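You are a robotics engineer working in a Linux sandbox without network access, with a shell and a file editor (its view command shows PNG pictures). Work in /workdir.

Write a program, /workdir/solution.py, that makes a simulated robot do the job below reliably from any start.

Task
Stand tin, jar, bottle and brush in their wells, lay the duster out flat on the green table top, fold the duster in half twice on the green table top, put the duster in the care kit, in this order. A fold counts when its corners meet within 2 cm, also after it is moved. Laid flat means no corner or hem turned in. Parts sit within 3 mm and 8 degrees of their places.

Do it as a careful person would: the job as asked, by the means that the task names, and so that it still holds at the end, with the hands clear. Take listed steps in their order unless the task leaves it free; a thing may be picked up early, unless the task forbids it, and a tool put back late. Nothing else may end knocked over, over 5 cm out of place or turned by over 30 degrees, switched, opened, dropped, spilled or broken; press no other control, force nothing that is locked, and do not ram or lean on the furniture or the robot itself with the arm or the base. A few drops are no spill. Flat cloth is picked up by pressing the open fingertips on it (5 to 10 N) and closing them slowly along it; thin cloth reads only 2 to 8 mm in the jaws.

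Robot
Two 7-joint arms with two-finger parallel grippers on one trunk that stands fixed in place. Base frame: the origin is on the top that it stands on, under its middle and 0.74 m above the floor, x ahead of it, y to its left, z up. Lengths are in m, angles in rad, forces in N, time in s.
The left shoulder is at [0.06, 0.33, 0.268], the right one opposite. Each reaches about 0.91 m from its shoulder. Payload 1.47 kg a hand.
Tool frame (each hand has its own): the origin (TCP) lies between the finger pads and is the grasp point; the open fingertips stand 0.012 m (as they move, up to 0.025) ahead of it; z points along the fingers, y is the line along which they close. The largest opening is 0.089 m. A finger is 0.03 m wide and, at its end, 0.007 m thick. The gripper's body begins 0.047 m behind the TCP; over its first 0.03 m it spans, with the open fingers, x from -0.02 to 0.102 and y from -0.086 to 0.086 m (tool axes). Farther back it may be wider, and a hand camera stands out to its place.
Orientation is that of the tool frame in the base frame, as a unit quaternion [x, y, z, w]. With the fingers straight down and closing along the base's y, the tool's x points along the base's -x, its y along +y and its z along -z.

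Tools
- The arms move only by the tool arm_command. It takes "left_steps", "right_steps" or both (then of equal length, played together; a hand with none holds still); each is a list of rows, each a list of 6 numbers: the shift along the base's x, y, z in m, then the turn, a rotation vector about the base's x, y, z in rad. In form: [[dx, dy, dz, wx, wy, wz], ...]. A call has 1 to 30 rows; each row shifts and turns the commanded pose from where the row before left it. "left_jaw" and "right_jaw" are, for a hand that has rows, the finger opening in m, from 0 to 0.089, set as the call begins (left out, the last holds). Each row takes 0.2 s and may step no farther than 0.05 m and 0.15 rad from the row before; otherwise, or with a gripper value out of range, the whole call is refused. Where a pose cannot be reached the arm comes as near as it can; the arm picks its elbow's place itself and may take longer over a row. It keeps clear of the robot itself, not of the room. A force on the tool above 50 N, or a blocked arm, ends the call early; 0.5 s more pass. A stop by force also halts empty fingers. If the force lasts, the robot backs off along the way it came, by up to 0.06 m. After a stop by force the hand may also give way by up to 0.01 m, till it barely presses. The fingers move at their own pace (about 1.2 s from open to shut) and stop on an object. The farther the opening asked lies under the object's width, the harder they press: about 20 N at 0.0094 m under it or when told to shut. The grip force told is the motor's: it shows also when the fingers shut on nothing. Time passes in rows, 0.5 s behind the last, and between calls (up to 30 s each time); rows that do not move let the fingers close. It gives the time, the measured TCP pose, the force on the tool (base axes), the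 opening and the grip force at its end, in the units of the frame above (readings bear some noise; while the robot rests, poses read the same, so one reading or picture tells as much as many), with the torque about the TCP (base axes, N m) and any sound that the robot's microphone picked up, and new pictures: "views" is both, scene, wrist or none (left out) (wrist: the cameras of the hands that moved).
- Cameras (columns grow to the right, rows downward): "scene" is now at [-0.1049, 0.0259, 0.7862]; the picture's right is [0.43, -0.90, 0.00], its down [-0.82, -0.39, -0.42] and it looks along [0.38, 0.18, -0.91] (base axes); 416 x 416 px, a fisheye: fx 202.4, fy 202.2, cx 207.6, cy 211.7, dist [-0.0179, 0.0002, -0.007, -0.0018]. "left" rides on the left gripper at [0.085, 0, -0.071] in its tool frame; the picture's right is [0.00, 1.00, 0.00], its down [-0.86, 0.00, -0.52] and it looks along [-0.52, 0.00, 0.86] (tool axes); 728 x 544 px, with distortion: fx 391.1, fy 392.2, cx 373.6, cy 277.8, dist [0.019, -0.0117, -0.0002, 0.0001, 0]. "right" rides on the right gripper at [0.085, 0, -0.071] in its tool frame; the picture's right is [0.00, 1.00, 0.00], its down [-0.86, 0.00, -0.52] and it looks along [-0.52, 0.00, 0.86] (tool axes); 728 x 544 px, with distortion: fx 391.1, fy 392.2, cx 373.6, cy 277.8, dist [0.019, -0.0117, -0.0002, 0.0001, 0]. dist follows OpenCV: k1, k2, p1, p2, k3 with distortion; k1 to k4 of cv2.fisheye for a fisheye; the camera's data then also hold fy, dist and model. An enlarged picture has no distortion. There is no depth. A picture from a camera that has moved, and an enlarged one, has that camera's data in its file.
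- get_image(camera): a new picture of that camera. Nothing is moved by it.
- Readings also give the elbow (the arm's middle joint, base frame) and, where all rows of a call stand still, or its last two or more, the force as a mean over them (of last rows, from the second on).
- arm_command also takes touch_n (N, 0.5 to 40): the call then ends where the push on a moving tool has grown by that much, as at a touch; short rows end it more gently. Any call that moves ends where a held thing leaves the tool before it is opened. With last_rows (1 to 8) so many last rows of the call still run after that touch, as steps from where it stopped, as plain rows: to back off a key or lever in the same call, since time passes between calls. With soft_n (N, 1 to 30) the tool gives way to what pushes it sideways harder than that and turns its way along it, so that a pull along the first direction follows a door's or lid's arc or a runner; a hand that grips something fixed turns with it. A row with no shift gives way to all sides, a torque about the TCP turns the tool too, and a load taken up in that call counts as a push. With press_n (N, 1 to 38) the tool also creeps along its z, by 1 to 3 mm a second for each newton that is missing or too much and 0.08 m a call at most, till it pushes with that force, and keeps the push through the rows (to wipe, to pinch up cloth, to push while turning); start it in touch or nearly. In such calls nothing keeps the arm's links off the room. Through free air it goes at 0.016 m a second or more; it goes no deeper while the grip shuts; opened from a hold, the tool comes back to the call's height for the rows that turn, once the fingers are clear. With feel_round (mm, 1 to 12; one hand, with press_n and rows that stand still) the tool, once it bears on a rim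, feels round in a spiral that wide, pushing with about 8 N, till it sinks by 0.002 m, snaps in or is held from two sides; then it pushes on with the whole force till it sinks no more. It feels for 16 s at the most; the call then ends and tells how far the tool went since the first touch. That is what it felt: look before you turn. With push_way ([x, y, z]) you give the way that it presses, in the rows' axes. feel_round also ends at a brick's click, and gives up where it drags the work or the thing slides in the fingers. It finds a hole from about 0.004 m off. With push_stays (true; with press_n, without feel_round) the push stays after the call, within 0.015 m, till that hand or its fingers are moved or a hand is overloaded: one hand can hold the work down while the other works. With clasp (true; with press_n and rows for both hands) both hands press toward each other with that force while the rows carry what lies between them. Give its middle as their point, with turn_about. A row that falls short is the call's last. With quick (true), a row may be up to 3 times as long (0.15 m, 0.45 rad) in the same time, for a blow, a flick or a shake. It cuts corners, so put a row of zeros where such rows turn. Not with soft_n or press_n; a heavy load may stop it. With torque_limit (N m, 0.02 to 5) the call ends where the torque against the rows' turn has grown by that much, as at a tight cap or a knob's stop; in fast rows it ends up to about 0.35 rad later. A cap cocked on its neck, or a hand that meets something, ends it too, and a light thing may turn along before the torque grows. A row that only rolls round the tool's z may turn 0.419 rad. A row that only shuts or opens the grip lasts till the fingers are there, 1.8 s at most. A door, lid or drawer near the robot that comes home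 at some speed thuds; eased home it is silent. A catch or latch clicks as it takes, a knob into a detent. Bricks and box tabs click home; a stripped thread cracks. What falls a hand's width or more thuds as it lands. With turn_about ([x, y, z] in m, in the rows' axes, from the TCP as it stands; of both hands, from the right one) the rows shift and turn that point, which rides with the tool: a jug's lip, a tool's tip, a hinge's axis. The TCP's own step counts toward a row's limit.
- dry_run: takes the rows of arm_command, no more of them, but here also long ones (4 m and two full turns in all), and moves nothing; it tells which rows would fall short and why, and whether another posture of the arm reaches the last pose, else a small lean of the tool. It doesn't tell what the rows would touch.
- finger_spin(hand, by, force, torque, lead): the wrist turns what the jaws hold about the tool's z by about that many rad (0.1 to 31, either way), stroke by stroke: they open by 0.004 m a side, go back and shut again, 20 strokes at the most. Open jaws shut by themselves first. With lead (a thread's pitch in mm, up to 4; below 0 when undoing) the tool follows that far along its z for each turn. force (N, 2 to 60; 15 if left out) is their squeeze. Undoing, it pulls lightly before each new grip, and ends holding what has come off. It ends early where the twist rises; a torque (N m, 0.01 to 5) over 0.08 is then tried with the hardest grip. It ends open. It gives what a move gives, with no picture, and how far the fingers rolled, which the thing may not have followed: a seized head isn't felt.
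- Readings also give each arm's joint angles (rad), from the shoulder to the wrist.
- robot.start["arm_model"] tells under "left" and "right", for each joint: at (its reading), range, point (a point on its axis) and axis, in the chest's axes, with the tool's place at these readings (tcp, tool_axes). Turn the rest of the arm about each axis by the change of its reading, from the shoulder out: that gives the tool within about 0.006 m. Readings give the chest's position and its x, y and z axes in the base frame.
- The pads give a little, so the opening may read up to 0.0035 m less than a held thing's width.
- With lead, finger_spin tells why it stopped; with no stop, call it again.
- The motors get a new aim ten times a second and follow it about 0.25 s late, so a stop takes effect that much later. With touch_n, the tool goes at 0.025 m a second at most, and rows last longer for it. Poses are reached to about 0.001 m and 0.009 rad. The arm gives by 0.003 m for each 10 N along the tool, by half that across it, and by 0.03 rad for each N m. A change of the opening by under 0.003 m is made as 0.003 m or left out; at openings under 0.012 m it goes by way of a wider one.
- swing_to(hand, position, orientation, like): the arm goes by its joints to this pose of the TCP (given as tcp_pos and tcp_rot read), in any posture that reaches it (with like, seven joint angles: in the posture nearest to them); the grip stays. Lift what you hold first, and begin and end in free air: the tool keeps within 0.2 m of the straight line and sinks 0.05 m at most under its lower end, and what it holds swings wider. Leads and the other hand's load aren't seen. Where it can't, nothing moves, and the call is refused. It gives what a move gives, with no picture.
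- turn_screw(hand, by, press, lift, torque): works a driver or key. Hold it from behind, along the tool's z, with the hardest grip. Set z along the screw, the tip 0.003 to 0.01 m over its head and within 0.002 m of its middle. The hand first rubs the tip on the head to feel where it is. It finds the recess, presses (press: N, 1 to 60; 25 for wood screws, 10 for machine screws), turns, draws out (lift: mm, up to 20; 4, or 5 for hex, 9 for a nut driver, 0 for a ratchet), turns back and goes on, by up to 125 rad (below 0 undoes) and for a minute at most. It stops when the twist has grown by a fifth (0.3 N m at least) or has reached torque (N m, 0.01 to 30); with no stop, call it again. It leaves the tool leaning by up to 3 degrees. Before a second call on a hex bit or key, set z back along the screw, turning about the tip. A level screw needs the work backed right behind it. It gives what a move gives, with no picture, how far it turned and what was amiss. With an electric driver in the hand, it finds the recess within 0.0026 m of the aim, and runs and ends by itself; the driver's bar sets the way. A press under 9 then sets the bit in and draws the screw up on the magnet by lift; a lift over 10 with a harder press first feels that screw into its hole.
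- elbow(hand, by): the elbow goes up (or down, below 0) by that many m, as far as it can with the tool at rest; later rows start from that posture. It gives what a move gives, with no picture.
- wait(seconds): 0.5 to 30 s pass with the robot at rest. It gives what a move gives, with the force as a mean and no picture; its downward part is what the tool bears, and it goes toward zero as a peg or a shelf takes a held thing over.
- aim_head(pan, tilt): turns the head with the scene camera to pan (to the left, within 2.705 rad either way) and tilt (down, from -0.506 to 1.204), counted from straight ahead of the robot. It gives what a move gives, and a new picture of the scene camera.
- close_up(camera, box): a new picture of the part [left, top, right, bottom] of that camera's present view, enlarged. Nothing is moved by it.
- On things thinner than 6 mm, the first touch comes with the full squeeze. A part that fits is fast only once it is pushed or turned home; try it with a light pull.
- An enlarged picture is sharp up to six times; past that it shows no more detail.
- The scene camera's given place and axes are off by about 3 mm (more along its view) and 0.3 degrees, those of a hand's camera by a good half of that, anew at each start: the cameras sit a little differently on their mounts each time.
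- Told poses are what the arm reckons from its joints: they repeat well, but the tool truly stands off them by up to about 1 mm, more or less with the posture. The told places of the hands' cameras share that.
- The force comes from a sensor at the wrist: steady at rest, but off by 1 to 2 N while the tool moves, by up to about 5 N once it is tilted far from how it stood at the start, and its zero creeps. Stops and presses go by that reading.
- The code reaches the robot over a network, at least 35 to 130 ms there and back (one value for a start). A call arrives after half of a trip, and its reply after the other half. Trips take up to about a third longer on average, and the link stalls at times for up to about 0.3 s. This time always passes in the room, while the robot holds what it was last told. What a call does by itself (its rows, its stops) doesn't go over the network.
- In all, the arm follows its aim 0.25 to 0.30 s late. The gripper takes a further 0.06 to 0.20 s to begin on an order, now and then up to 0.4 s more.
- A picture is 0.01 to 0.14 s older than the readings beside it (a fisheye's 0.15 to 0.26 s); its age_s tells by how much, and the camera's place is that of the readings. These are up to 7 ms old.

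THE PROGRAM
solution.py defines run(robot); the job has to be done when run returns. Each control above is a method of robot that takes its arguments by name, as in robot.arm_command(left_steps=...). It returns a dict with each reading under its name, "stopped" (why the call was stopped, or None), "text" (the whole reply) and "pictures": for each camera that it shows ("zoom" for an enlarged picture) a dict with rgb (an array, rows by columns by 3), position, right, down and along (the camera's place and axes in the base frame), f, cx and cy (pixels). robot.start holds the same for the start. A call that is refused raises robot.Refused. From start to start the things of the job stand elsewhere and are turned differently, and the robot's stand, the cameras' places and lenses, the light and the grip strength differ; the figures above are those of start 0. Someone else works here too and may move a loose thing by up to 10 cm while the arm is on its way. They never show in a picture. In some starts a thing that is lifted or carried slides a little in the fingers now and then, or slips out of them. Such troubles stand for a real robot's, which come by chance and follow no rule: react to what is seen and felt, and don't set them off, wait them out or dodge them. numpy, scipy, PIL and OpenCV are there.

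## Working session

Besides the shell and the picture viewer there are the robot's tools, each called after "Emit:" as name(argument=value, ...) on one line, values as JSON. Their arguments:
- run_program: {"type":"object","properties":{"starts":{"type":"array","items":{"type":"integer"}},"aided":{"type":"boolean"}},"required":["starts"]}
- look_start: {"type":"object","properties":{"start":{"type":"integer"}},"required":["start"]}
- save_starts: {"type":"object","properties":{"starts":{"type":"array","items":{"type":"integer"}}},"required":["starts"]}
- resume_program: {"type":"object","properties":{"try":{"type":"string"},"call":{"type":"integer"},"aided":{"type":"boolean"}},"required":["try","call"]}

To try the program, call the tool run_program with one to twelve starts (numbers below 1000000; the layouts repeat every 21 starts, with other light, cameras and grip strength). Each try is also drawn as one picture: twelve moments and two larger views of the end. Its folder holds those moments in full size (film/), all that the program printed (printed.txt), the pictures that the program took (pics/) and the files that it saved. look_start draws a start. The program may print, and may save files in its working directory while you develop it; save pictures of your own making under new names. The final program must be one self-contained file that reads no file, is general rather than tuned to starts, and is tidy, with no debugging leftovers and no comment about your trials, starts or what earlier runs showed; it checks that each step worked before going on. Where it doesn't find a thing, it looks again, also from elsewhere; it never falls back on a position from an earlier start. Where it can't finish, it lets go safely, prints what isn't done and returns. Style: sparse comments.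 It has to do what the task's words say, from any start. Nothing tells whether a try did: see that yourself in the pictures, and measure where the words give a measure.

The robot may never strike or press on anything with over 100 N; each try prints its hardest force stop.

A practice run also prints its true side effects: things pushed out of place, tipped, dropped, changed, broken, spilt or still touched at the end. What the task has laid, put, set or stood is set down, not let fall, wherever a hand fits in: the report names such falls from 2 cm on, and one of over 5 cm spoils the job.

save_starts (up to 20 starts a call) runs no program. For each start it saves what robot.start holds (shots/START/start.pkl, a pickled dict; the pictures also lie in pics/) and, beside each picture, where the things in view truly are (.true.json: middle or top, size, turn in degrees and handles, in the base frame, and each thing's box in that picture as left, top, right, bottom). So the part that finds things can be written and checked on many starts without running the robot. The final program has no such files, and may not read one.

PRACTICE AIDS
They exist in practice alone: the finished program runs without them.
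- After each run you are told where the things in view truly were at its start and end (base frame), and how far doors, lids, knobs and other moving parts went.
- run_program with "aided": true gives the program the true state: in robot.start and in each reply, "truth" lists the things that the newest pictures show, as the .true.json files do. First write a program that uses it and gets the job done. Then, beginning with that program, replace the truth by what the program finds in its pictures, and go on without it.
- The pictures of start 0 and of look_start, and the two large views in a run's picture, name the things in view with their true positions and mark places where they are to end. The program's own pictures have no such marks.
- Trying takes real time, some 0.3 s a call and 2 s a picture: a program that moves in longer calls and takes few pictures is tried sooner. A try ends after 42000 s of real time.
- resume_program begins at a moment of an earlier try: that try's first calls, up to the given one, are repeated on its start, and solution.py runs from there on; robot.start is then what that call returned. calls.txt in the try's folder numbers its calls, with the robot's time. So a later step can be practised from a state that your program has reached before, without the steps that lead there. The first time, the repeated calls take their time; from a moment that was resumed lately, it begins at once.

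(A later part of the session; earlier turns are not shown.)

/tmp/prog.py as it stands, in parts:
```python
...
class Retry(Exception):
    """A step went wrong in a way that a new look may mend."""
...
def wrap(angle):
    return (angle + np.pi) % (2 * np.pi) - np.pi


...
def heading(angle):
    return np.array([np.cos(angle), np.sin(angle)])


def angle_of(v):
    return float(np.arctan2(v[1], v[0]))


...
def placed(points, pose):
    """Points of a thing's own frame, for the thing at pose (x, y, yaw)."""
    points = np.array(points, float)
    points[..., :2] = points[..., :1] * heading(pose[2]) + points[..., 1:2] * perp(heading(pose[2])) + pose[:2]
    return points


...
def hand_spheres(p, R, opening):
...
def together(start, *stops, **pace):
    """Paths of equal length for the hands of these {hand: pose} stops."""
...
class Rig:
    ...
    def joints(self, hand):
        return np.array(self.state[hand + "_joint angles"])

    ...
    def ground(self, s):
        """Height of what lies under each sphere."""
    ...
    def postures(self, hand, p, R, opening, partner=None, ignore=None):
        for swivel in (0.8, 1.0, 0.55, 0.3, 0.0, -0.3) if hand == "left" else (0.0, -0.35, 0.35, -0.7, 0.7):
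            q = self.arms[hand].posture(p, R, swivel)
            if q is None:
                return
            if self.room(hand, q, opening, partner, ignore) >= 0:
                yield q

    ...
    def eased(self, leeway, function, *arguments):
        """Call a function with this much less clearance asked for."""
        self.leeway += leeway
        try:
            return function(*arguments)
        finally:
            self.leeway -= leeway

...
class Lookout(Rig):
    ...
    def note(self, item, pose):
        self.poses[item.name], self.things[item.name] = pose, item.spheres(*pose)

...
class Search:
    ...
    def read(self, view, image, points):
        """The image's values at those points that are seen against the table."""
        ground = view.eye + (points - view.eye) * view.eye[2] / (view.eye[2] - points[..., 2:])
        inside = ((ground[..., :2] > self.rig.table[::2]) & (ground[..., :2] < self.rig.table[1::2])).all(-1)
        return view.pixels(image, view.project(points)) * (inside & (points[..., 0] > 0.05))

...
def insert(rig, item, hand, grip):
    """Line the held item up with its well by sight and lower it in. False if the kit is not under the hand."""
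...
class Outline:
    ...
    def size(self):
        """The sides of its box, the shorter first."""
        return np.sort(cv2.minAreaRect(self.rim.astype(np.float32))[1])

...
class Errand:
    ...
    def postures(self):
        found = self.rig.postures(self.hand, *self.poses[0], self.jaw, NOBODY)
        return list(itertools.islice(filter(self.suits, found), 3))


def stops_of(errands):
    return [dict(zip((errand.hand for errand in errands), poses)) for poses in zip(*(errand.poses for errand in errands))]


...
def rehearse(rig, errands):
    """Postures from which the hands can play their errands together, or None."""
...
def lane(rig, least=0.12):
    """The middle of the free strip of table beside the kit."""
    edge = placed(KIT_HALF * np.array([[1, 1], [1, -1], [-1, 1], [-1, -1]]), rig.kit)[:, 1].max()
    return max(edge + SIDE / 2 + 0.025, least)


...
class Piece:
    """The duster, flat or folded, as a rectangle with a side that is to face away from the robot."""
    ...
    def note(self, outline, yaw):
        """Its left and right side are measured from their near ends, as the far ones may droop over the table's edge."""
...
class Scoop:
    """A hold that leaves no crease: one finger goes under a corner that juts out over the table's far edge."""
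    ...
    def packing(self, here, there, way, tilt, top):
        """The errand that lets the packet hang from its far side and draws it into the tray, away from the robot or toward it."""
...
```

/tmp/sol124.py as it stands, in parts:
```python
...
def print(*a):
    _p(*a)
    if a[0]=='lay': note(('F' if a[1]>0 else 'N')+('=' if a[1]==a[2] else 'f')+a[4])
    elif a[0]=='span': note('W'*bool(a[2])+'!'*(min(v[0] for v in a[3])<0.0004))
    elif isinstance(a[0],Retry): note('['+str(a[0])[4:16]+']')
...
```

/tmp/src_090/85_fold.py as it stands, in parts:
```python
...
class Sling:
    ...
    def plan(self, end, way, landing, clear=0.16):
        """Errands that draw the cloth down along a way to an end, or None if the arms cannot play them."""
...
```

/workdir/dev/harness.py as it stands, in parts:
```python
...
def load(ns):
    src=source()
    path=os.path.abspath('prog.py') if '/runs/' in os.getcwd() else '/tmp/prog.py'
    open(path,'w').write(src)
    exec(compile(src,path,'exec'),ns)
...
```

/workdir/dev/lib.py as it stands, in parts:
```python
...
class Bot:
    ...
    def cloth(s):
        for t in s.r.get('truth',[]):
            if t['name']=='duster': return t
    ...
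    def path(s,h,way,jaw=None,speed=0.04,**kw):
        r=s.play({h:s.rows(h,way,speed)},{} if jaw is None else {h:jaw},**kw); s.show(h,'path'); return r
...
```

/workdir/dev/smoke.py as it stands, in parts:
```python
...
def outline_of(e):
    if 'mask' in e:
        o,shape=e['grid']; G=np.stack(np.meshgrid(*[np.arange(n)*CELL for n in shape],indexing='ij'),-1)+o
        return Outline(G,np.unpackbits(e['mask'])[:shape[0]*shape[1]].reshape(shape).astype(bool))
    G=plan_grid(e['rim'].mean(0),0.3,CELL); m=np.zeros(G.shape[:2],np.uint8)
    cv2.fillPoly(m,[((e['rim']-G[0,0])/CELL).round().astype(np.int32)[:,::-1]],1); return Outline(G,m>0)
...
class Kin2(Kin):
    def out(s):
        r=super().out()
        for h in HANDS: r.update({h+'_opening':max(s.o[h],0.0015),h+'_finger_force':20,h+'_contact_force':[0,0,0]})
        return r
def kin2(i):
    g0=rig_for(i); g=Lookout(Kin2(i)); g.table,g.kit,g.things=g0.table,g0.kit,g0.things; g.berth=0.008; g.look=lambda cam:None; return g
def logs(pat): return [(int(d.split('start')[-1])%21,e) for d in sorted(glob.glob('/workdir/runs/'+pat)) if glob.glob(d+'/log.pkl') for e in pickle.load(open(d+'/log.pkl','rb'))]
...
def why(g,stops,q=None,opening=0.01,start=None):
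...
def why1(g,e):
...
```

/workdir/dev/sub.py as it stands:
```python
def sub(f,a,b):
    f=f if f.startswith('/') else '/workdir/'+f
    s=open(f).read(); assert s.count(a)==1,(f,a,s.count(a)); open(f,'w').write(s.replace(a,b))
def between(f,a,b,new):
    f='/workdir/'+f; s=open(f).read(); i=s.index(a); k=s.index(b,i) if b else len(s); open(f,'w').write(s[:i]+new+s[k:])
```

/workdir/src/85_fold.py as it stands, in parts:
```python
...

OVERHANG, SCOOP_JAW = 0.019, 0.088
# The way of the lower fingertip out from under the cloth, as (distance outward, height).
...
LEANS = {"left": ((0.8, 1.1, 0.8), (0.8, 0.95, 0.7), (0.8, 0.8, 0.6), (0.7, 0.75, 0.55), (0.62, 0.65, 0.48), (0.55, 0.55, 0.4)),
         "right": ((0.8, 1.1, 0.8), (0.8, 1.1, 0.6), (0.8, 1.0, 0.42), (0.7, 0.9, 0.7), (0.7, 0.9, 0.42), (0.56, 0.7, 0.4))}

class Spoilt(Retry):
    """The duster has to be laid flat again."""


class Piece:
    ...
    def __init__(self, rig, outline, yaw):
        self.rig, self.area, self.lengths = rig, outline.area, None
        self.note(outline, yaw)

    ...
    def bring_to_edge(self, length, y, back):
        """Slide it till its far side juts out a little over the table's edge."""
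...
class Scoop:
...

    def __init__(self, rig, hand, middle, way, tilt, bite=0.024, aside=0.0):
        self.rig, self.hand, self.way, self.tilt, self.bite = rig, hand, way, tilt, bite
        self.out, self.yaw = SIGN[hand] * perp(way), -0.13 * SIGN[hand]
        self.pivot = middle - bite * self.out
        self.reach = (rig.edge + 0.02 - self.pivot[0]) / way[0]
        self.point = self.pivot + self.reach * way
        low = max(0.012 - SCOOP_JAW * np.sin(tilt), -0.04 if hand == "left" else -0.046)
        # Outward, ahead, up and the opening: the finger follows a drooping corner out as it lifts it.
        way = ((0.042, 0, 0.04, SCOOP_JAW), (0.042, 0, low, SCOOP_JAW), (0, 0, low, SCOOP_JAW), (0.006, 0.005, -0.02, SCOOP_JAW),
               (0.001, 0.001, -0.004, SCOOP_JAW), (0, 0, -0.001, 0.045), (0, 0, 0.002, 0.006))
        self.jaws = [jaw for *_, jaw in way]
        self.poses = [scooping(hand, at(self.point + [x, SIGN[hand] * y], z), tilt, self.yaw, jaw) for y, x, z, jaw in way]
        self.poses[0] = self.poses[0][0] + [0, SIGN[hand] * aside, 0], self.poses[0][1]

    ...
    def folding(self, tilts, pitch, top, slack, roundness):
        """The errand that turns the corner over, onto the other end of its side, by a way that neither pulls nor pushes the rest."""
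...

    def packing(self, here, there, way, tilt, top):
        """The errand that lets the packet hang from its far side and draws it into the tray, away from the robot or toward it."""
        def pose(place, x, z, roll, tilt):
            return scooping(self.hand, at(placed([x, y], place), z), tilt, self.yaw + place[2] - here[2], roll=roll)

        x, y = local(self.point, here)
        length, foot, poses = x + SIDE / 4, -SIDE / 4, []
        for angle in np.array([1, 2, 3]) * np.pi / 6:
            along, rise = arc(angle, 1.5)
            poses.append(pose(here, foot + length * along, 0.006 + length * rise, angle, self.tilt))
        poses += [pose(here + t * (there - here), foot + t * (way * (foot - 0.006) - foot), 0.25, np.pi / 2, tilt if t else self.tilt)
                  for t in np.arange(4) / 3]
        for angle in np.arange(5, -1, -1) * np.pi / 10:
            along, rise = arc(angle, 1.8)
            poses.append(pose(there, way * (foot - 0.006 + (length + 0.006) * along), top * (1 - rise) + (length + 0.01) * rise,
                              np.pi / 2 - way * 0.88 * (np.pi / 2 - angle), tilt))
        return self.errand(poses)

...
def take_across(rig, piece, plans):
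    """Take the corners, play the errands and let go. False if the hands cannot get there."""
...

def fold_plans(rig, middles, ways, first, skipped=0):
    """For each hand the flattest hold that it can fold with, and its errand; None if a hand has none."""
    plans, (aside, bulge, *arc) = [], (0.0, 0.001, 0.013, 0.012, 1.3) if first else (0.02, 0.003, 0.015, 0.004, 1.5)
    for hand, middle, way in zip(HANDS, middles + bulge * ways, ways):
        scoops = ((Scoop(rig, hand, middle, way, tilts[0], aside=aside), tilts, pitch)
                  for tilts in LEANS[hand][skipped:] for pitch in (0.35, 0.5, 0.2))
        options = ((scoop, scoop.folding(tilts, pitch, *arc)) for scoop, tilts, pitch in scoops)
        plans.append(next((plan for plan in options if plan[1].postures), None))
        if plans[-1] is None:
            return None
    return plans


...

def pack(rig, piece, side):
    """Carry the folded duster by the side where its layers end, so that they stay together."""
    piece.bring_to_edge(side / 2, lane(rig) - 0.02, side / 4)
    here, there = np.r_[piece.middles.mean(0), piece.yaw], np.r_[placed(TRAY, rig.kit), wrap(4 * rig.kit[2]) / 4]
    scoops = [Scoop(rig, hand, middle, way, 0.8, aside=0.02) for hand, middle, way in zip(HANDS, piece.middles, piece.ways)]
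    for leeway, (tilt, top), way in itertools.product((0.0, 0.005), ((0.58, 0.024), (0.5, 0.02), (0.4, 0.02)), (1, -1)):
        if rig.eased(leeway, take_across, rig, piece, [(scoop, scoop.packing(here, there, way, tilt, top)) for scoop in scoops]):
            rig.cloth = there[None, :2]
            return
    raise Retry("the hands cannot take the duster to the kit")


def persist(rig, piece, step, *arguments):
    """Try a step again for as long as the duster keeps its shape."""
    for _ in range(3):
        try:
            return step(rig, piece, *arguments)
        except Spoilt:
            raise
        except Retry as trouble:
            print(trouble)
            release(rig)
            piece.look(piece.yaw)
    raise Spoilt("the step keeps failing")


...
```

```bash
cd /workdir && cat dev/watch.py; cat dev/fake.py | head -70
```

```text
# wraps the cloth steps to log what they saw and chose
import pickle, os
harness.quiet(globals())
LOG=[]
def _truth(rig):
    try: return rig.robot.thing('duster')
    except Exception: return None
def _wrap():
    G=globals(); o0=G['overlook']
    def overlook(rig,*a,**k):
        o=o0(rig,*a,**k); t=_truth(rig); cam=[c for c in rig.state['pictures']][0]
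        LOG.append(dict(kit=rig.kit,table=rig.table,mask=np.packbits(o.mask),grid=(o.grid[0,0],o.mask.shape),pic=f'rec/{rig.robot.n:03d}_{cam}.png',n=rig.robot.n,rim=o.rim,area=o.area,corners=[(c.point,c.inward,c.quality) for c in o.corners],truth=t,marks=[],note=''))
        print(f'look n={rig.robot.n} area {o.area/SIDE**2:.3f} sides',(sides_of(o.quad())*1000).round().astype(int),t and t['lies_open'],((o.shortfalls()*1000).round(),(o.widths().min(1)*1000).round(),(o.widths().max(1)*1000).round()) if o.area>0.9*SIDE**2 else ''); save(); return o
    G['overlook']=overlook
    p0=G['pinch']
    def pinch(rig,slides,force,*a,**k):
        if LOG: LOG[-1]['marks']+=[(h,tips(rig,h)[:2]) for h in slides]
        r=p0(rig,slides,force,*a,**k); print('pinched n=',rig.robot.n,[rig.opening(h) for h in slides]); note(' '.join(f'{h[0]}{rig.opening(h)*1000:.1f}'+'w'*(rig.state[h+'_finger_force']<12) for h in slides)); return r
    G['pinch']=pinch
    d0=G['spread']
    def spread(rig,*a):
        ok=d0(rig,*a)
        if not ok: note('x')
        return ok
    G['spread']=spread
    t0=G['tighten']
    def tighten(rig,*a):
        s=t0(rig,*a); note(f's{s*1000:.0f}'); return s
    G['tighten']=tighten
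_p=print
def print(*a):
    _p(*a)
    if a[0]=='lay': note(('F' if a[1]>0 else 'N')+('=' if a[1]==a[2] else 'f')+a[4])
    elif a[0]=='span': note('W'*bool(a[2])+'!'*(min(v[0] for v in a[3])<0.0004))
    elif isinstance(a[0],Retry): note('['+str(a[0])[4:16]+']')
def note(s):
    if LOG: LOG[-1]['note']+=' '+s; save()
def save(): pickle.dump(LOG,open('log.pkl','wb'))
_wrap()
def start(robot):
    robot=harness.Spy(robot); g=Lookout(robot); return robot,g
def resumed(robot):
    """A rig for a resumed try, with the items in their wells."""
    import json
    robot,g=start(robot); robot.tag='cloth'; i=int(os.getcwd().split('start')[-1])%21
    f=pickle.load(open(f'/workdir/shots/{i}/start.pkl','rb')); st=g.state; g.state=f; g.find_table(); g.state=st
    T=json.load(open(f'/workdir/shots/{i}/pics/000_scene.true.json')); T=T if isinstance(T,list) else T.get('things',T)
    k=[t for t in T if t['name']=='care kit' and 'centre' in t][0]; g.kit=np.r_[k['centre'][:2],np.radians(k['yaw'])]
    for it in ITEMS: g.filled.add(it.name); g.note(it,upright(placed(it.well,g.kit),g.kit[2],WELL_FLOOR))
    return robot,g
def snap(g,*cams):
    keep=g.state.get('pictures')
    for c in cams: g.call('get_image',camera=c)
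    g.state['pictures']=keep
def zoom(g,pt,half=45):
    v=g.look('scene'); u=v.project(np.array(pt)); g.call('close_up',camera='scene',box=[int(u[0]-half),int(u[1]-half),int(u[0]+half),int(u[1]+half)])
def corners(robot): return np.array(robot.thing('duster')['own_corners'])
def true_pair(o,robot,which):
    C=corners(robot)[:,:2]; k=np.argsort(C[:,0]); k=k[:2] if which=='near' else k[2:] if which=='far' else which
    return [min(o.corners,key=lambda c:norm(c.point-C[i])) for i in k]
def meet(robot):
    C=corners(robot); d=cdist(C,C)*1000
    pairs=min(([d[0,1],d[2,3]],[d[0,3],d[1,2]]),key=max)
    return f'pairs {np.round(pairs).astype(int).tolist()} all {d.max():.0f} top {robot.thing("duster")["top_z"]}'
def check(g,label,h=0.36):
    o=measure(g,h); r=cv2.minAreaRect(o.rim.astype(np.float32))[1]; m=meet(g.robot)
    print(label,'n=',g.robot.n,m,'box',np.round(np.array(r)*1000)); note(m[6:].split(' top')[0].replace(' ','')); return o
def stage(g,label,hands):
    snap(g,'scene'); p=np.mean([tips(g,h) for h in hands],0)
    print(label,np.round(p*1000).astype(int).tolist(),str(np.round((corners(g.robot)-at(p,0))*1000).astype(int).tolist()).replace(' ',''),(sides_of(corners(g.robot))*1000).round(),[round(float(g.aims[h][1][2,0]),2) for h in hands])
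def stepwise():
    def hang_and_lay(rig,errands,outline,way,force,reach):
        if not errands or not get_ready(rig,errands): return False
        stage(rig,'over',HANDS); take_up(rig,errands,force,tries=2); stage(rig,'pinch',HANDS); S=stops_of(errands)
        play(rig,*S[3:-5],step=0.02); stage(rig,'hang',HANDS)
        play(rig,*S[-5:-1],step=0.02)
        rig.cloth=np.mean([tips(rig,h)[:2] for h in HANDS],0)[None]-0.055*way; tip_over(rig,way,reach); return True
    globals()['hang_and_lay']=hang_and_lay
def rel(g,label,pic=False,half=40):
    p=np.mean([tips(g,h) for h in HANDS],0)
    if pic: zoom(g,p*[1,1,0.5]+[-0.02,0,0],half)
    else: snap(g,'scene')
    print(label,np.round(p*1000).astype(int).tolist(),str(np.round((corners(g.robot)-at(p,0))*1000).astype(int).tolist()).replace(' ',''))
def both(g,d,step=0.02,**k):
    play(g,{h:(g.aims[h][0]+d,g.aims[h][1]) for h in HANDS},step=step,**k)
def wzoom(g,hand,pt,half=0.03):
    v=g.look(hand); u=v.project(np.array(pt)); h=half*v.focal[0]/norm(pt-v.eye)
    g.call('close_up',camera=hand,box=[int(max(0,u[0]-h)),int(max(0,u[1]-h)),int(min(727,u[0]+h)),int(min(543,u[1]+h))])
def cs(g,label):
    snap(g,'scene'); C=corners(g.robot); print(label,str(np.round(C*1000).astype(int).tolist()).replace(' ',''),(sides_of(C)*1000).round())
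def pair_stops(g,way,path):
    """rigid pair from where it is: (centre xy, z, roll)"""
    mid=np.mean([tips(g,h) for h in HANDS],0); base=g.__dict__.setdefault('base',None) or {h:(g.aims[h][0]-mid,g.aims[h][1]) for h in HANDS}; g.base=base
    S=[]
    for xy,z,roll in path:
        T=turned(at(roll*perp(way),0.0)); S.append({h:(at(np.array(xy),z)+T@base[h][0],T@base[h][1]) for h in HANDS})
    return S
def withdraw(g,jaw=0.02):
    g.glide({h:[(g.aims[h][0]-d*g.aims[h][1][:,2]+z*UP,g.aims[h][1]) for d,z in ((0,0),(0,0),(0.01,0),(0.02,0),(0.035,0),(0.06,0.01),(0.08,0.03))] for h in HANDS},{h:jaw for h in HANDS})
def wipe_in(g,y,roll=0.55,top=0.17):
    X=g.table[1]; way=np.array([-1.,0]); g.base=None
    S=pair_stops(g,way,[((X+0.015,y),top,roll),((X+0.01,y),0.06,roll),((X-0.05,y),0.03,roll),((X-0.17,y),0.016,roll),((X-0.19,y),0.012,roll)])
    play(g,*S[:2],step=0.02); rel(g,'beyond'); play(g,*S[2:],step=0.02); rel(g,'landed'); withdraw(g); g.cloth=np.array([[X-0.13,y]])
def mm(v): return str(np.round(np.array(v)*1000).astype(int).tolist()).replace(' ','')
def rep(g,label,way=None):
    C=corners(g.robot); D3=cdist(C,C)*1000; D2=cdist(C[:,:2],C[:,:2])*1000
    if D2.max()>150:
        pr=min(([(0,1),(2,3)],[(0,3),(1,2)]),key=lambda p:max(D2[a] for a in p)); s=' '.join(f'{a}{b}:{D2[a,b]:.0f}/{D3[a,b]:.0f}{mm(C[a]-C[b])}' for a,b in pr)
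    else: s=f'{D2.max():.0f}/{D3.max():.0f} {mm(C-C.mean(0)*[1,1,0])}'
    print(label,s,'top',g.robot.thing('duster')['top_z']); note(label+' '+s.split(' [')[0][:30]); return C
def seen(g,label,h=0.33):
    o=measure(g,h); rep(g,label+mm(o.size())); return o
import sys; sys.path.insert(0,'/workdir/dev')
from fit1 import *
import json
class Fake:
    Refused=ValueError
    def __init__(s,i=0): s.start=pickle.load(open(f'/workdir/shots/{i}/start.pkl','rb'))
def things(i):
    T=json.load(open(f'/workdir/shots/{i}/pics/000_scene.true.json')); return T if isinstance(T,list) else T.get('things',T)
def rig_for(i,cls=None):
    g=(cls or Lookout)(Fake(i)); g.find_table()
    k=[t for t in things(i) if t['name']=='care kit' and 'centre' in t][0]
    g.kit=np.r_[k['centre'][:2],np.radians(k['yaw'])]
    for it in ITEMS: g.filled.add(it.name); g.note(it,upright(placed(it.well,g.kit),g.kit[2],WELL_FLOOR))
    return g
class Kin(Fake):
    """Plays the moves on the kinematic model."""
    def __init__(s,i):
        super().__init__(i); c=np.array(s.start['chest position']); s.A={h:Arm(s.start['arm_model'][h],c) for h in HANDS}
        s.q={h:np.array(s.start[h+'_joint angles']) for h in HANDS}; s.o={h:0.089 for h in HANDS}; s.log=[]; s.start.update(s.out())
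    def out(s):
        r=dict(text='',stopped=None,clock=1.0)
        for h in HANDS:
            p,R=s.A[h].fk(s.q[h])[:2]; r.update({h+'_tcp_pos':p,h+'_tcp_rot':Rotation.from_matrix(R).as_quat(),h+'_joint angles':s.q[h],h+'_opening':s.o[h]})
        return r
    def arm_command(s,**k):
        for h in HANDS:
            p,R=s.A[h].fk(s.q[h])[:2]; s.o[h]=k.get(h+'_jaw',s.o[h])
            for r in k.get(h+'_steps',[]):
                p=p+r[:3]; R=turned(r[3:])@R; q=s.A[h].converge(s.q[h],p,R); s.q[h]=s.q[h] if q is None else q
        s.log.append('m'); return s.out()
    def swing_to(s,hand,like,**k): s.q[hand]=np.array(like); s.log.append('S'); return s.out()
    def elbow(s,hand,by):
        a=s.A[hand]; q=s.q[hand]; p,R,P,_=a.fk(q); w=a.swivel(q)
        c=[a.converge(q,p,R,w+d,20) for d in np.linspace(-0.4,0.4,17) if (w+d)*w>=0]
        s.q[hand]=min((v for v in c if v is not None),key=lambda v:abs(a.fk(v)[2][3,2]-P[3,2]-by)); s.log.append('e'); return s.out()
def kin_for(i):
    g0=rig_for(i); g=Lookout(Kin(i)); g.table,g.kit,g.things=g0.table,g0.kit,g0.things; g.berth=0.008; g.look=lambda cam:None; return g
```

View /workdir/runs/135_start167/rec/159_left.png

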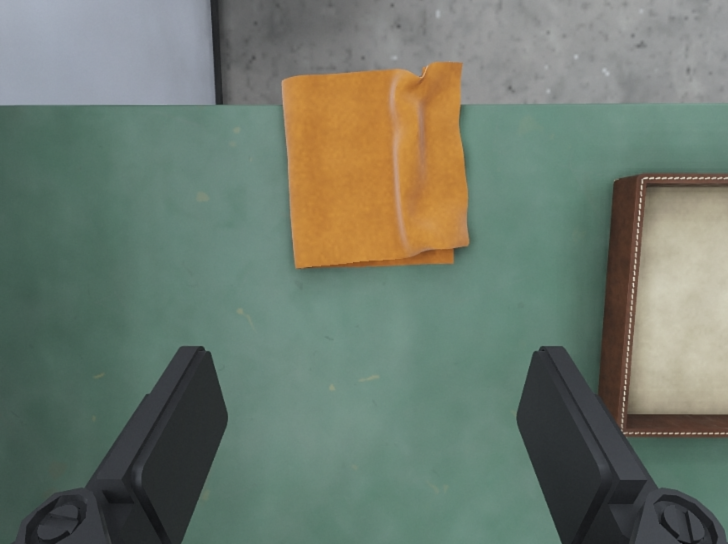

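```bash
cd /workdir && cat > /tmp/t3.py <<'EOF'
exec(open('/workdir/dev/smoke.py').read().split("if __name__")[0])
side=0.289
L=[e for i,e in logs('135_*')]
g=kin2(20); g.edges=[0.5975]; g.kit=L[-1]['kit']; g.table=L[-1]['table']; print(g.kit,g.table)
p=Piece(g,outline_of(L[-5]),-np.pi/2); p.note(outline_of(L[-1]),0.0); print(p.middles,p.ways,p.yaw,p.lengths)
here, there = np.r_[p.middles.mean(0), p.yaw], np.r_[placed(TRAY, g.kit), wrap(4 * g.kit[2]) / 4]
scoops = [Scoop(g, hand, middle, way, 0.8, aside=0.02) for hand, middle,way in zip(HANDS, p.middles,p.ways)]
for (tilt,top),way in itertools.product(((0.58, 0.024), (0.5, 0.02), (0.4, 0.02)), (1, -1)):
        es=[s.packing(here,there,way,tilt,top) for s in scoops]
        if not all(e.postures for e in es): print(tilt,way,[(e.hand,why1(g,e),[why(g,[{e.hand:x} for x in e.entry[1:]],{'left':g.joints('left'),'right':g.joints('right')}|{e.hand:q},0.088,{e.hand:e.entry[0]}) for q in list(g.postures(e.hand,*e.poses[0],e.jaw,NOBODY))[:1]]) for e in es if not e.postures]); continue
        ch=list(itertools.product(*([(e.hand,q) for q in e.postures] for e in es)))
        print(tilt,way,max((why(g,stops_of(es)[1:],dict(c),0.01,stops_of(es)[0]) for c in ch),key=lambda r:r[0] if r[0]!='unreachable' else -1))
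for s in scoops:
    for P in s.poses[:3]:
        t=hand_spheres(*P,0.088); c=t[:,2]-0.9*t[:,3]-g.ground(t)+0.002; print(s.hand,c.min(),t[c.argmin()])
EOF
python /tmp/t3.py
```

```text
[ 0.4395 -0.2496  1.5717] [-0.095  0.6   -0.445  0.485]
[[0.5433 0.1653]
 [0.5483 0.0246]] [[0.9992 0.0394]
 [0.9926 0.1217]] 0.08072572118725545 [[0.151 ]
 [0.1515]]
0.58 1 [('left', '0.8:ok 1.0:ok 0.5:ok', [(0.025, 'ground', 'left', 5, (0.615, 0.165, 0.0), '')])]
0.58 -1 [('right', '-0.0:slack@136 -0.3:things@15 0.3:slack@146', [(0.019, 'ground', 'right', 6, (0.615, 0.037, -0.006), '')])]
0.5 1 [('left', '0.8:ground@15 1.0:ground@15 0.5:ground@15', [(0.025, 'ground', 'left', 5, (0.615, 0.165, 0.0), '')])]
0.5 -1 [('right', '-0.0:slack@146 -0.3:things@15 0.3:slack@146', [(0.019, 'ground', 'right', 6, (0.615, 0.037, -0.006), '')])]
0.4 1 [('left', '0.8:ground@15 1.0:ground@15 0.5:ground@15', [(0.025, 'ground', 'left', 5, (0.615, 0.165, 0.0), '')])]
0.4 -1 (-0.006, 'partner', 'left', 41, (0.52, -0.146, 0.18), '')
left 0.10502831170327867 [0.6263 0.2731 0.139  0.04  ]
left 0.025028311703278683 [0.6263 0.2531 0.059  0.04  ]
left 0.025028311703278683 [0.6263 0.2111 0.059  0.04  ]
right 0.10502831170327867 [ 0.6263 -0.0716  0.139   0.04  ]
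right 0.019028311703278684 [ 0.6263 -0.0516  0.053   0.04  ]
right 0.019028311703278684 [ 0.6263 -0.0096  0.053   0.04  ]
```

```bash
cd /workdir && cat > /tmp/e.py <<'EOF'
import sys; sys.path.insert(0,'/workdir/dev')
from sub import *
sub('src/85_fold.py','def packing(self, here, there, way, tilt, top):','def packing(self, here, there, way, top, tilt, share):')
sub('src/85_fold.py','way * 0.88 * (np.pi / 2 - angle)','way * share * (np.pi / 2 - angle)')
EOF
python /tmp/e.py; cat > /tmp/t4.py <<'EOF'
exec(open('/workdir/dev/smoke.py').read().split("if __name__")[0])
side=0.289
for i in map(int,sys.argv[1:]):
  g=kin2(i); g.edges=[0.5485 if i in (1,8,17,19) else 0.5985]
  y=lane(g)-0.02; print(i,g.kit.round(3))
  for yaw in (-0.07,0.07):
    here=np.array([g.edge + OVERHANG - side / 4, y, yaw]); there=np.r_[placed(TRAY, g.kit), wrap(4 * g.kit[2]) / 4]
    middles = placed([[0,side/4],[0,-side/4]],here)
    scoops = [Scoop(g, hand, middle, heading(yaw), 0.8, aside=0.02) for hand, middle in zip(HANDS, middles)]
    print('  ',yaw,' | '.join(f'{way:2d}{s.hand[0]} '+' '.join(''.join('.#'[bool(s.packing(here,there,way,0.024,tilt,share).postures)] for tilt in (0.7,0.6,0.5,0.4,0.3)) for share in (0.88,0.65)) for way in (1,-1) for s in scoops),flush=True)
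EOF
(timeout 550 python /tmp/t4.py 2 20 0 3 5 9 10 11 12 13 > /tmp/a.txt 2>&1 &  timeout 550 python /tmp/t4.py 1 7 19 4 6 14 15 16 17 18 8 > /tmp/b.txt 2>&1; wait); cat /tmp/a.txt /tmp/b.txt
```

```text
2 [ 0.446 -0.211  1.553]
   -0.07  1l ##### ##### |  1r ..### ##### | -1l ##### ##### | -1r ...## ..###
   0.07  1l ..### ##### |  1r .#### ##### | -1l ##### ##### | -1r ...## ..###
20 [ 0.439 -0.25   1.571]
   -0.07  1l ##### ##### |  1r ..### ##### | -1l ##### ##### | -1r ...## ..###
   0.07  1l ..### ##### |  1r .#### ##### | -1l ##### ##### | -1r ...## ..###
0 [ 0.475 -0.272  1.571]
   -0.07  1l ####. ##### |  1r ..### ##### | -1l ##### ##### | -1r ...## ..###
   0.07  1l ..### ##### |  1r .#### ##### | -1l ##### ##### | -1r ...## ..###
3 [ 0.478 -0.285  1.553]
   -0.07  1l ####. ##### |  1r ..### ##### | -1l ##### ##### | -1r ...## ..###
   0.07  1l ..### ##### |  1r .#### ##### | -1l ##### ##### | -1r ...## ..###
5 [ 0.451 -0.152  1.676]
   -0.07  1l ##### ##### |  1r ..### ##### | -1l ##### ##### | -1r ...## ..###
   0.07  1l ..### ##### |  1r .#### ##### | -1l ##### ##### | -1r ...## ..###
9 [ 0.459 -0.22   1.484]
   -0.07  1l ##### ##### |  1r ..### ##### | -1l ##### ##### | -1r ...## ..###
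   0.07  1l ..### ##### |  1r .#### ##### | -1l ##### ##### | -1r ...## ..###
10 [ 0.435 -0.262 -1.71 ]
   -0.07  1l ..... ..### |  1r ..... ....# | -1l .##.. ..#.. | -1r .#### .####
   0.07  1l ..##. .#### |  1r ..... ....# | -1l .#... ..... | -1r .#### .####
11 [ 0.453 -0.262  1.536]
   -0.07  1l ##### ##### |  1r ..### ##### | -1l ##### ##### | -1r ...## ..###
   0.07  1l ..### ##### |  1r .#### ##### | -1l ##### ##### | -1r ...## ..###
12 [ 0.468 -0.172  1.641]
   -0.07  1l ##### ##### |  1r ..### ##### | -1l ##### ##### | -1r ...## ..###
   0.07  1l ..### ##### |  1r .#### ##### | -1l ##### ##### | -1r ...## ..###
13 [ 0.456 -0.263  1.623]
   -0.07  1l ####. ##### |  1r ..### ##### | -1l ##### ##### | -1r ...## ..###
   0.07  1l ..### ##### |  1r .#### ##### | -1l ##### ##### | -1r ...## ..###
1 [ 0.402 -0.195  1.623]
   -0.07  1l ..... ..... |  1r ..### ##### | -1l ##### ##### | -1r ...## ..###
   0.07  1l ..#.. ###.. |  1r .#### ##### | -1l ##### ##### | -1r ...## ..###
7 [ 0.455 -0.215 -1.728]
   -0.07  1l ...#. ..### |  1r ..... ..... | -1l .###. ..##. | -1r ..... .....
   0.07  1l ..### .#### |  1r ..... ..... | -1l .##.. ..#.. | -1r ..... .....
19 [ 0.36  -0.107  1.553]
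   -0.07  1l ##... ##... |  1r ..### ##### | -1l ##### ##### | -1r ...## ..###
   0.07  1l ..##. ####. |  1r .#### ##### | -1l ##### ##### | -1r ...## ..###
4 [ 0.46  -0.238  1.553]
   -0.07  1l ##### ##### |  1r ..### ##### | -1l ##### ##### | -1r ...## ..###
   0.07  1l ..### ##### |  1r .#### ##### | -1l ##### ##### | -1r ...## ..###
6 [ 0.456 -0.225  1.553]
   -0.07  1l ##### ##### |  1r ..### ##### | -1l ##### ##### | -1r ...## ..###
   0.07  1l ..### ##### |  1r .#### ##### | -1l ##### ##### | -1r ...## ..###
14 [ 0.435 -0.212  1.588]
   -0.07  1l ##### ##### |  1r ..### ##### | -1l ##### ##### | -1r ...## ..###
   0.07  1l ..### ##### |  1r .#### ##### | -1l ##### ##### | -1r ...## ..###
15 [ 0.455 -0.209  1.641]
   -0.07  1l ##### ##### |  1r ..### ##### | -1l ##### ##### | -1r ...## ..###
   0.07  1l ..### ##### |  1r .#### ##### | -1l ##### ##### | -1r ...## ..###
16 [ 0.451 -0.192  1.466]
   -0.07  1l ##### ##### |  1r ..### ##### | -1l ##### ##### | -1r ...## ..###
   0.07  1l ..### ##### |  1r .#### ##### | -1l ##### ##### | -1r ...## ..###
17 [ 0.416 -0.205  1.606]
   -0.07  1l ##### ##### |  1r ..### ##### | -1l ##### ##### | -1r ...## ..###
   0.07  1l ..### ##### |  1r .#### ##### | -1l ##### ##### | -1r ...## ..###
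18 [ 0.469 -0.193  1.623]
   -0.07  1l ##### ##### |  1r ..### ##### | -1l ##### ##### | -1r ...## ..###
   0.07  1l ..### ##### |  1r .#### ##### | -1l ##### ##### | -1r ...## ..###
8 [ 0.401 -0.145  1.606]
   -0.07  1l ###.. ###.. |  1r ..### ##### | -1l ##### ##### | -1r ...## ..###
   0.07  1l ..##. ####. |  1r .#### ##### | -1l ##### ##### | -1r ...## ..###
```

```bash
cd /workdir && cat > /tmp/tb.py <<'EOF'
import pickle,glob,numpy as np
T={}
for d in sorted(glob.glob('/workdir/runs/1[12]*_start*'))+sorted(glob.glob('/workdir/runs/09[05]*_start*')):
    try: L=pickle.load(open(d+'/log.pkl','rb'))
    except Exception: continue
    if L and 'table' in L[-1]: T.setdefault(int(d.split('start')[-1])%21,[]).append(L[-1]['table'])
for i in sorted(T):
    a=np.array(T[i]); T[i]=np.array([a[:,0].min(),np.median(a[:,1]),a[:,2].min(),np.median(a[:,3])]); print(i,len(a),T[i].round(3))
pickle.dump(T,open('/workdir/viz/tables.pkl','wb'))
EOF
python /tmp/tb.py
```

```text
0 1 [-0.1    0.595 -0.455  0.485]
1 2 [-0.15   0.545 -0.405  0.53 ]
2 5 [-0.1    0.605 -0.46   0.48 ]
3 3 [-0.1    0.595 -0.455  0.48 ]
4 13 [-0.095  0.595 -0.455  0.48 ]
5 3 [-0.1    0.6   -0.405  0.535]
6 1 [-0.1    0.595 -0.455  0.485]
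7 3 [-0.1    0.596 -0.46   0.485]
8 2 [-0.145  0.548 -0.405  0.528]
9 2 [-0.095  0.597 -0.455  0.482]
10 1 [-0.1    0.59  -0.455  0.45 ]
11 2 [-0.1    0.592 -0.46   0.478]
12 2 [-0.1    0.595 -0.46   0.48 ]
13 1 [-0.095  0.6   -0.455  0.48 ]
14 1 [-0.1    0.595 -0.455  0.48 ]
15 1 [-0.095  0.6   -0.4    0.53 ]
16 1 [-0.095  0.6   -0.455  0.48 ]
17 2 [-0.145  0.55  -0.405  0.535]
18 1 [-0.095  0.605 -0.455  0.485]
19 3 [-0.15   0.545 -0.405  0.535]
20 1 [-0.1    0.595 -0.455  0.49 ]
```

```bash
cd /workdir && cat > /tmp/e.py <<'EOF'
import sys; sys.path.insert(0,'/workdir/dev')
from sub import *
sub('dev/smoke.py',"g.table,g.kit,g.things=g0.table,g0.kit,g0.things; g.berth=0.008; g.look=lambda cam:None; return g","g.table,g.kit,g.things=g0.table,g0.kit,g0.things; g.table[2]=pickle.load(open('/workdir/viz/tables.pkl','rb'))[i][2]; g.berth=0.008; g.look=lambda cam:None; return g")
between('src/85_fold.py','def pack(rig','def persist(','''def pack_plans(rig, piece, there):
    """The pairs of holds and errands that take the packet into the tray, the gentlest first."""
    here = np.r_[piece.middles.mean(0), piece.yaw]
    scoops = [Scoop(rig, hand, middle, way, 0.8, aside=0.02) for hand, middle, way in zip(HANDS, piece.middles, piece.ways)]
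    for top, way in itertools.product((0.024, 0.03), (1, -1)):
        options = []
        for scoop in scoops:
            errands = (scoop.packing(here, there, way, top, *ending) for ending in ENDINGS)
            options.append([(scoop, errand) for errand in itertools.islice((e for e in errands if e.postures), 3)])
        yield from itertools.product(*options)


def pack(rig, piece, side):
    """Carry the folded duster by the side where its layers end, so that they stay together."""
    piece.bring_to_edge(side / 2, lane(rig) - 0.02, side / 4)
    there = np.r_[placed(TRAY, rig.kit), wrap(4 * rig.kit[2]) / 4]
    for leeway in (0.0, 0.005):
        if rig.eased(leeway, lambda: any(take_across(rig, piece, plans) for plans in pack_plans(rig, piece, there))):
            rig.cloth = there[None, :2]
            return
    raise Retry("the hands cannot take the duster to the kit")


''')
sub('src/85_fold.py','''

class Spoilt(Retry):''','''# How a packing hand ends: its lean, and how much of the way it has rolled from hanging cloth to lying cloth.
ENDINGS = ((0.58, 0.88), (0.5, 0.88), (0.58, 0.7), (0.5, 0.7), (0.42, 0.88), (0.42, 0.7), (0.68, 0.7), (0.5, 0.55), (0.34, 0.65))


class Spoilt(Retry):''')
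EOF
python /tmp/e.py; cat > /tmp/t4.py <<'EOF'
exec(open('/workdir/dev/smoke.py').read().split("if __name__")[0])
side=0.289
_p=Scoop.packing
def pk(s,*a):
    e=_p(s,*a); e.a=a[2:]; return e
Scoop.packing=pk
class P: pass
for i in map(int,sys.argv[1:]):
  g=kin2(i); g.edges=[0.5485 if i in (1,8,17,19) else 0.5985]
  y=lane(g)-0.02; out=[]
  for yaw,w in ((-0.08,0.069),(0,0.074),(0.08,0.069)):
    t=time.time(); here=np.array([g.edge + OVERHANG - side / 4, y, yaw]); there=np.r_[placed(TRAY, g.kit), wrap(4 * g.kit[2]) / 4]
    p=P(); p.middles = placed([[0,w],[0,-w]],here); p.ways=[heading(yaw)]*2; p.yaw=yaw
    r=next((pl for pl in pack_plans(g,p,there) if rehearse(g,[e for _,e in pl])),None)
    out.append(f'{r and (r[0][1].a,r[1][1].a[2:])} {time.time()-t:.0f}s'.replace(', ',','))
  print(i,' | '.join(out),flush=True)
EOF
(timeout 550 python /tmp/t4.py 2 20 0 3 5 9 10 11 12 13 > /tmp/a.txt 2>&1 &  timeout 550 python /tmp/t4.py 1 7 19 4 6 14 15 16 17 18 8 > /tmp/b.txt 2>&1; wait); cat /tmp/a.txt /tmp/b.txt
```

```text
2 ((1,0.024,0.58,0.88),(0.5,0.88)) 3s | ((1,0.024,0.58,0.88),(0.58,0.88)) 2s | ((1,0.024,0.5,0.88),(0.58,0.88)) 3s
20 ((1,0.024,0.58,0.88),(0.5,0.88)) 2s | ((1,0.024,0.58,0.88),(0.58,0.88)) 2s | ((1,0.024,0.5,0.88),(0.58,0.88)) 2s
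0 ((1,0.024,0.58,0.88),(0.5,0.88)) 2s | ((1,0.024,0.58,0.88),(0.58,0.88)) 2s | ((1,0.024,0.5,0.88),(0.58,0.88)) 2s
3 ((1,0.024,0.58,0.88),(0.5,0.88)) 2s | ((1,0.024,0.58,0.88),(0.58,0.88)) 2s | ((1,0.024,0.5,0.88),(0.58,0.88)) 2s
5 ((1,0.024,0.58,0.88),(0.5,0.88)) 3s | ((1,0.024,0.58,0.88),(0.58,0.88)) 2s | ((1,0.024,0.5,0.88),(0.58,0.88)) 3s
9 ((1,0.024,0.58,0.88),(0.5,0.88)) 2s | ((1,0.024,0.58,0.88),(0.58,0.88)) 2s | ((1,0.024,0.5,0.88),(0.58,0.88)) 2s
10 ((1,0.024,0.58,0.7),(0.5,0.88)) 4s | ((1,0.024,0.5,0.88),(0.58,0.88)) 3s | ((1,0.024,0.5,0.88),(0.58,0.88)) 3s
11 ((1,0.024,0.58,0.88),(0.5,0.88)) 2s | ((1,0.024,0.58,0.88),(0.58,0.88)) 2s | ((1,0.024,0.5,0.88),(0.58,0.88)) 2s
12 ((1,0.024,0.58,0.88),(0.5,0.88)) 2s | ((1,0.024,0.58,0.88),(0.58,0.88)) 2s | ((1,0.024,0.5,0.88),(0.58,0.88)) 2s
13 ((1,0.024,0.58,0.88),(0.5,0.88)) 3s | ((1,0.024,0.58,0.88),(0.58,0.88)) 2s | ((1,0.024,0.5,0.88),(0.58,0.88)) 3s
1 ((-1,0.024,0.58,0.88),(0.5,0.7)) 9s | ((1,0.024,0.68,0.7),(0.58,0.7)) 9s | ((1,0.024,0.5,0.88),(0.58,0.88)) 3s
7 None 8s | None 7s | None 7s
19 ((1,0.024,0.58,0.88),(0.5,0.88)) 4s | ((1,0.024,0.58,0.88),(0.58,0.88)) 2s | ((1,0.024,0.5,0.88),(0.58,0.88)) 3s
4 ((1,0.024,0.58,0.88),(0.5,0.88)) 2s | ((1,0.024,0.58,0.88),(0.58,0.88)) 2s | ((1,0.024,0.5,0.88),(0.58,0.88)) 3s
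6 ((1,0.024,0.58,0.88),(0.5,0.88)) 3s | ((1,0.024,0.58,0.88),(0.58,0.88)) 2s | ((1,0.024,0.5,0.88),(0.58,0.88)) 3s
14 ((1,0.024,0.58,0.88),(0.5,0.88)) 2s | ((1,0.024,0.58,0.88),(0.58,0.88)) 2s | ((1,0.024,0.5,0.88),(0.58,0.88)) 3s
15 ((1,0.024,0.58,0.88),(0.5,0.88)) 2s | ((1,0.024,0.58,0.88),(0.58,0.88)) 2s | ((1,0.024,0.5,0.88),(0.58,0.88)) 2s
16 ((1,0.024,0.58,0.88),(0.5,0.88)) 2s | ((1,0.024,0.58,0.88),(0.58,0.88)) 2s | ((1,0.024,0.5,0.88),(0.58,0.88)) 2s
17 ((1,0.024,0.58,0.88),(0.5,0.88)) 3s | ((1,0.024,0.58,0.88),(0.58,0.88)) 2s | ((1,0.024,0.5,0.88),(0.58,0.88)) 2s
18 ((1,0.024,0.58,0.88),(0.5,0.88)) 2s | ((1,0.024,0.58,0.88),(0.58,0.88)) 2s | ((1,0.024,0.5,0.88),(0.58,0.88)) 2s
8 ((1,0.024,0.58,0.88),(0.5,0.88)) 3s | ((1,0.024,0.58,0.88),(0.58,0.88)) 2s | ((1,0.024,0.5,0.88),(0.58,0.88)) 3s
```

```bash
cd /workdir && cat > /tmp/t5.py <<'EOF'
exec(open('/workdir/dev/smoke.py').read().split("if __name__")[0])
side=0.289; i=7
g=kin2(i); g.edges=[0.5985]; y=lane(g)-0.02; print(g.table,g.kit,placed(TRAY,g.kit))
yaw=0; here=np.array([g.edge + OVERHANG - side / 4, y, yaw]); there=np.r_[placed(TRAY, g.kit), wrap(4 * g.kit[2]) / 4]
middles = placed([[0,side/4],[0,-side/4]],here)
scoops = [Scoop(g, hand, middle, heading(yaw), 0.8, aside=0.02) for hand, middle in zip(HANDS, middles)]
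for way in (1,-1):
  for s in scoops:
    for en in ENDINGS:
        e=s.packing(here,there,way,0.024,*en); print(way,s.hand,en,bool(e.postures),why1(g,e) if not e.postures else '',min((t[:,1]-t[:,3]).min() for t in (hand_spheres(*p,0.01) for p in e.poses)).round(3))
EOF
python /tmp/t5.py
```

```text
[-0.095  0.595 -0.46   0.48 ] [ 0.455  -0.215  -1.7279] [ 0.4471 -0.2649]
1 left (0.58, 0.88) False 0.8:things@15 1.0:things@15 0.5:things@15 -0.241
1 left (0.5, 0.88) True  -0.242
1 left (0.58, 0.7) True  -0.242
1 left (0.5, 0.7) True  -0.243
1 left (0.42, 0.88) True  -0.248
1 left (0.42, 0.7) True  -0.244
1 left (0.68, 0.7) False 0.8:lthings@15 1.0:lthings@15 0.5:lthings@15 -0.241
1 left (0.5, 0.55) True  -0.243
1 left (0.34, 0.65) True  -0.247
1 right (0.58, 0.88) False -0.0:ok -0.3:ok 0.3:ok -0.514
1 right (0.5, 0.88) False -0.0:ok -0.3:ok 0.3:ok -0.501
1 right (0.58, 0.7) False -0.0:ok -0.3:ok 0.3:ok -0.511
1 right (0.5, 0.7) False -0.0:ok -0.3:ok 0.3:ok -0.498
1 right (0.42, 0.88) False -0.0:ok -0.3:ok 0.3:ok -0.488
1 right (0.42, 0.7) False -0.0:ok -0.3:ok 0.3:ok -0.485
1 right (0.68, 0.7) False -0.0:ok -0.3:ok 0.3:ok -0.526
1 right (0.5, 0.55) False -0.0:ok -0.3:ok 0.3:ok -0.495
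1 right (0.34, 0.65) False -0.0:ok -0.3:ok 0.3:ok -0.47
-1 left (0.58, 0.88) True  -0.243
-1 left (0.5, 0.88) True  -0.243
-1 left (0.58, 0.7) True  -0.243
-1 left (0.5, 0.7) True  -0.243
-1 left (0.42, 0.88) True  -0.244
-1 left (0.42, 0.7) True  -0.244
-1 left (0.68, 0.7) False 0.8:things@15 1.0:things@15 0.5:things@15 -0.242
-1 left (0.5, 0.55) True  -0.243
-1 left (0.34, 0.65) False 0.8:unreach@9 1.0:unreach@9 0.5:unreach@9 -0.253
-1 right (0.58, 0.88) False -0.0:slack@136 -0.3:ok 0.3:slack@146 -0.459
-1 right (0.5, 0.88) False -0.0:slack@136 -0.3:ok 0.3:slack@146 -0.451
-1 right (0.58, 0.7) False -0.0:slack@146 -0.3:ok 0.3:slack@146 -0.459
-1 right (0.5, 0.7) False -0.0:slack@146 -0.3:ok 0.3:slack@156 -0.451
-1 right (0.42, 0.88) False -0.0:slack@146 -0.3:ok 0.3:slack@156 -0.443
-1 right (0.42, 0.7) False -0.0:slack@146 -0.3:ok 0.3:slack@156 -0.443
-1 right (0.68, 0.7) False -0.0:slack@136 -0.3:ok 0.3:slack@146 -0.469
-1 right (0.5, 0.55) False -0.0:slack@156 -0.3:ok 0.3:slack@156 -0.451
-1 right (0.34, 0.65) False -0.0:slack@156 -0.3:ok 0.3:ok -0.434
```

```bash
cd /workdir && cat > /tmp/e.py <<'EOF'
import sys; sys.path.insert(0,'/workdir/dev')
from sub import *
between('src/85_fold.py','def fold_plans(','def persist(','''def fold_plans(rig, first, middles, ways):
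    """Pairs of holds and errands that fold the far end onto the near one, the flattest hands first."""
    aside, bulge, *arc = (0.0, 0.001, 0.013, 0.012, 1.3) if first else (0.02, 0.003, 0.015, 0.004, 1.5)
    for skipped in (0, 3, 5):
        plans = []
        for hand, middle, way in zip(HANDS, middles + bulge * ways, ways):
            scoops = ((Scoop(rig, hand, middle, way, tilts[0], aside), tilts, pitch)
                      for tilts in LEANS[hand][skipped:] for pitch in (0.35, 0.5, 0.2))
            options = ((scoop, scoop.folding(tilts, pitch, *arc)) for scoop, tilts, pitch in scoops)
            plans += itertools.islice((plan for plan in options if plan[1].postures), 1)
        if len(plans) < 2:
            return
        yield plans


def pack_plans(rig, middles, ways):
    """Pairs of holds and errands that take the packet into the tray, the gentlest first."""
    here, there = np.r_[middles.mean(0), angle_of(ways.sum(0))], np.r_[placed(TRAY, rig.kit), wrap(4 * rig.kit[2]) / 4]
    scoops = [Scoop(rig, hand, middle, way, 0.8, 0.02) for hand, middle, way in zip(HANDS, middles, ways)]
    for top, way in itertools.product((0.024, 0.03), (1, -1)):
        options = []
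        for scoop in scoops:
            plans = ((scoop, scoop.packing(here, there, way, top, *ending)) for ending in ENDINGS)
            options.append(list(itertools.islice((plan for plan in plans if plan[1].postures), 3)))
        yield from itertools.product(*options)


def work_from_edge(rig, piece, size, lanes, back, planner):
    """Slide the piece to the table's edge, in the first lane where the arms have room, and play the first plan that they can."""
    def roomy(y):
        middles = np.array([[rig.edge + OVERHANG - size[0] / 2, y + sign * size[1] / 2] for sign in (1, -1)])
        return any(planner(middles, np.eye(2)[[0, 0]]))

    piece.bring_to_edge(size[0], next((y for y in lanes if roomy(y - 0.006) and roomy(y + 0.006)), lanes[0]), back)
    for leeway in (0.0, 0.005):
        if rig.eased(leeway, lambda: any(take_across(rig, piece, plans) for plans in planner(piece.middles, piece.ways))):
            return
    raise Retry("the hands have no room to move the duster")


def fold(rig, piece, side, first):
    lanes = lane(rig, rig.table[3] - 0.39) + np.array([0, 0.008, -0.008, 0.016, 0.03]) if first else lane(rig) - np.array([0.02, 0, 0.04])
    work_from_edge(rig, piece, (side, side if first else side / 2), lanes, 0.06 if first else 0.1, functools.partial(fold_plans, rig, first))
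    rig.cloth = (piece.middles - piece.ways * side / 4).mean(0)[None]


def pack(rig, piece, side):
    """Carry the folded duster by the side where its layers end, so that they stay together."""
    lanes = lane(rig) + np.array([-0.02, 0, 0.02, 0.04])
    work_from_edge(rig, piece, (side / 2, side / 2), lanes, side / 4, functools.partial(pack_plans, rig))
    rig.cloth = placed(TRAY, rig.kit)[None]


''')
sub('src/85_fold.py','def __init__(self, rig, hand, middle, way, tilt, bite=0.024, aside=0.0):\n        self.rig, self.hand, self.way, self.tilt, self.bite = rig, hand, way, tilt, bite','def __init__(self, rig, hand, middle, way, tilt, aside):\n        self.rig, self.hand, self.way, self.tilt = rig, hand, way, tilt')
sub('src/85_fold.py','middle - bite * self.out','middle - BITE * self.out')
sub('src/85_fold.py','OVERHANG, SCOOP_JAW = 0.019, 0.088','OVERHANG, BITE, SCOOP_JAW = 0.019, 0.024, 0.088')
EOF
python /tmp/e.py; (timeout 550 python dev/k7.py 20 10 > /tmp/a.txt 2>&1 &  timeout 550 python dev/k7.py 7 1 > /tmp/b.txt 2>&1; wait); cat /tmp/a.txt /tmp/b.txt; grep -n "fetch n=" runs/124_*/trace.txt | head -20
```

```text
20 F1 F2 packed 110 3 27
10 F1 F2 packed 92 8 24
7 F1 F2 packed 88 7 41
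1 F1 F2 packed 85 6 37
runs/124_start156/trace.txt:2036:## fetch n= 905
runs/124_start156/trace.txt:2070:## fetch n= 920
runs/124_start156/trace.txt:2104:## fetch n= 935
runs/124_start156/trace.txt:2148:## fetch n= 955
runs/124_start156/trace.txt:2180:## fetch n= 969
runs/124_start156/trace.txt:2222:## fetch n= 988
runs/124_start156/trace.txt:2265:## fetch n= 1007
runs/124_start161/trace.txt:1466:## fetch n= 645
runs/124_start161/trace.txt:1504:## fetch n= 662
runs/124_start161/trace.txt:1542:## fetch n= 679
runs/124_start161/trace.txt:1576:## fetch n= 694
runs/124_start161/trace.txt:1620:## fetch n= 714
runs/124_start161/trace.txt:1660:## fetch n= 732
runs/124_start161/trace.txt:1696:## fetch n= 748
runs/124_start161/trace.txt:1728:## fetch n= 762
runs/124_start161/trace.txt:1776:## fetch n= 784
runs/124_start161/trace.txt:1812:## fetch n= 800
runs/124_start161/trace.txt:1866:## fetch n= 824
runs/124_start161/trace.txt:1902:## fetch n= 840
runs/124_start161/trace.txt:1942:## fetch n= 858
```

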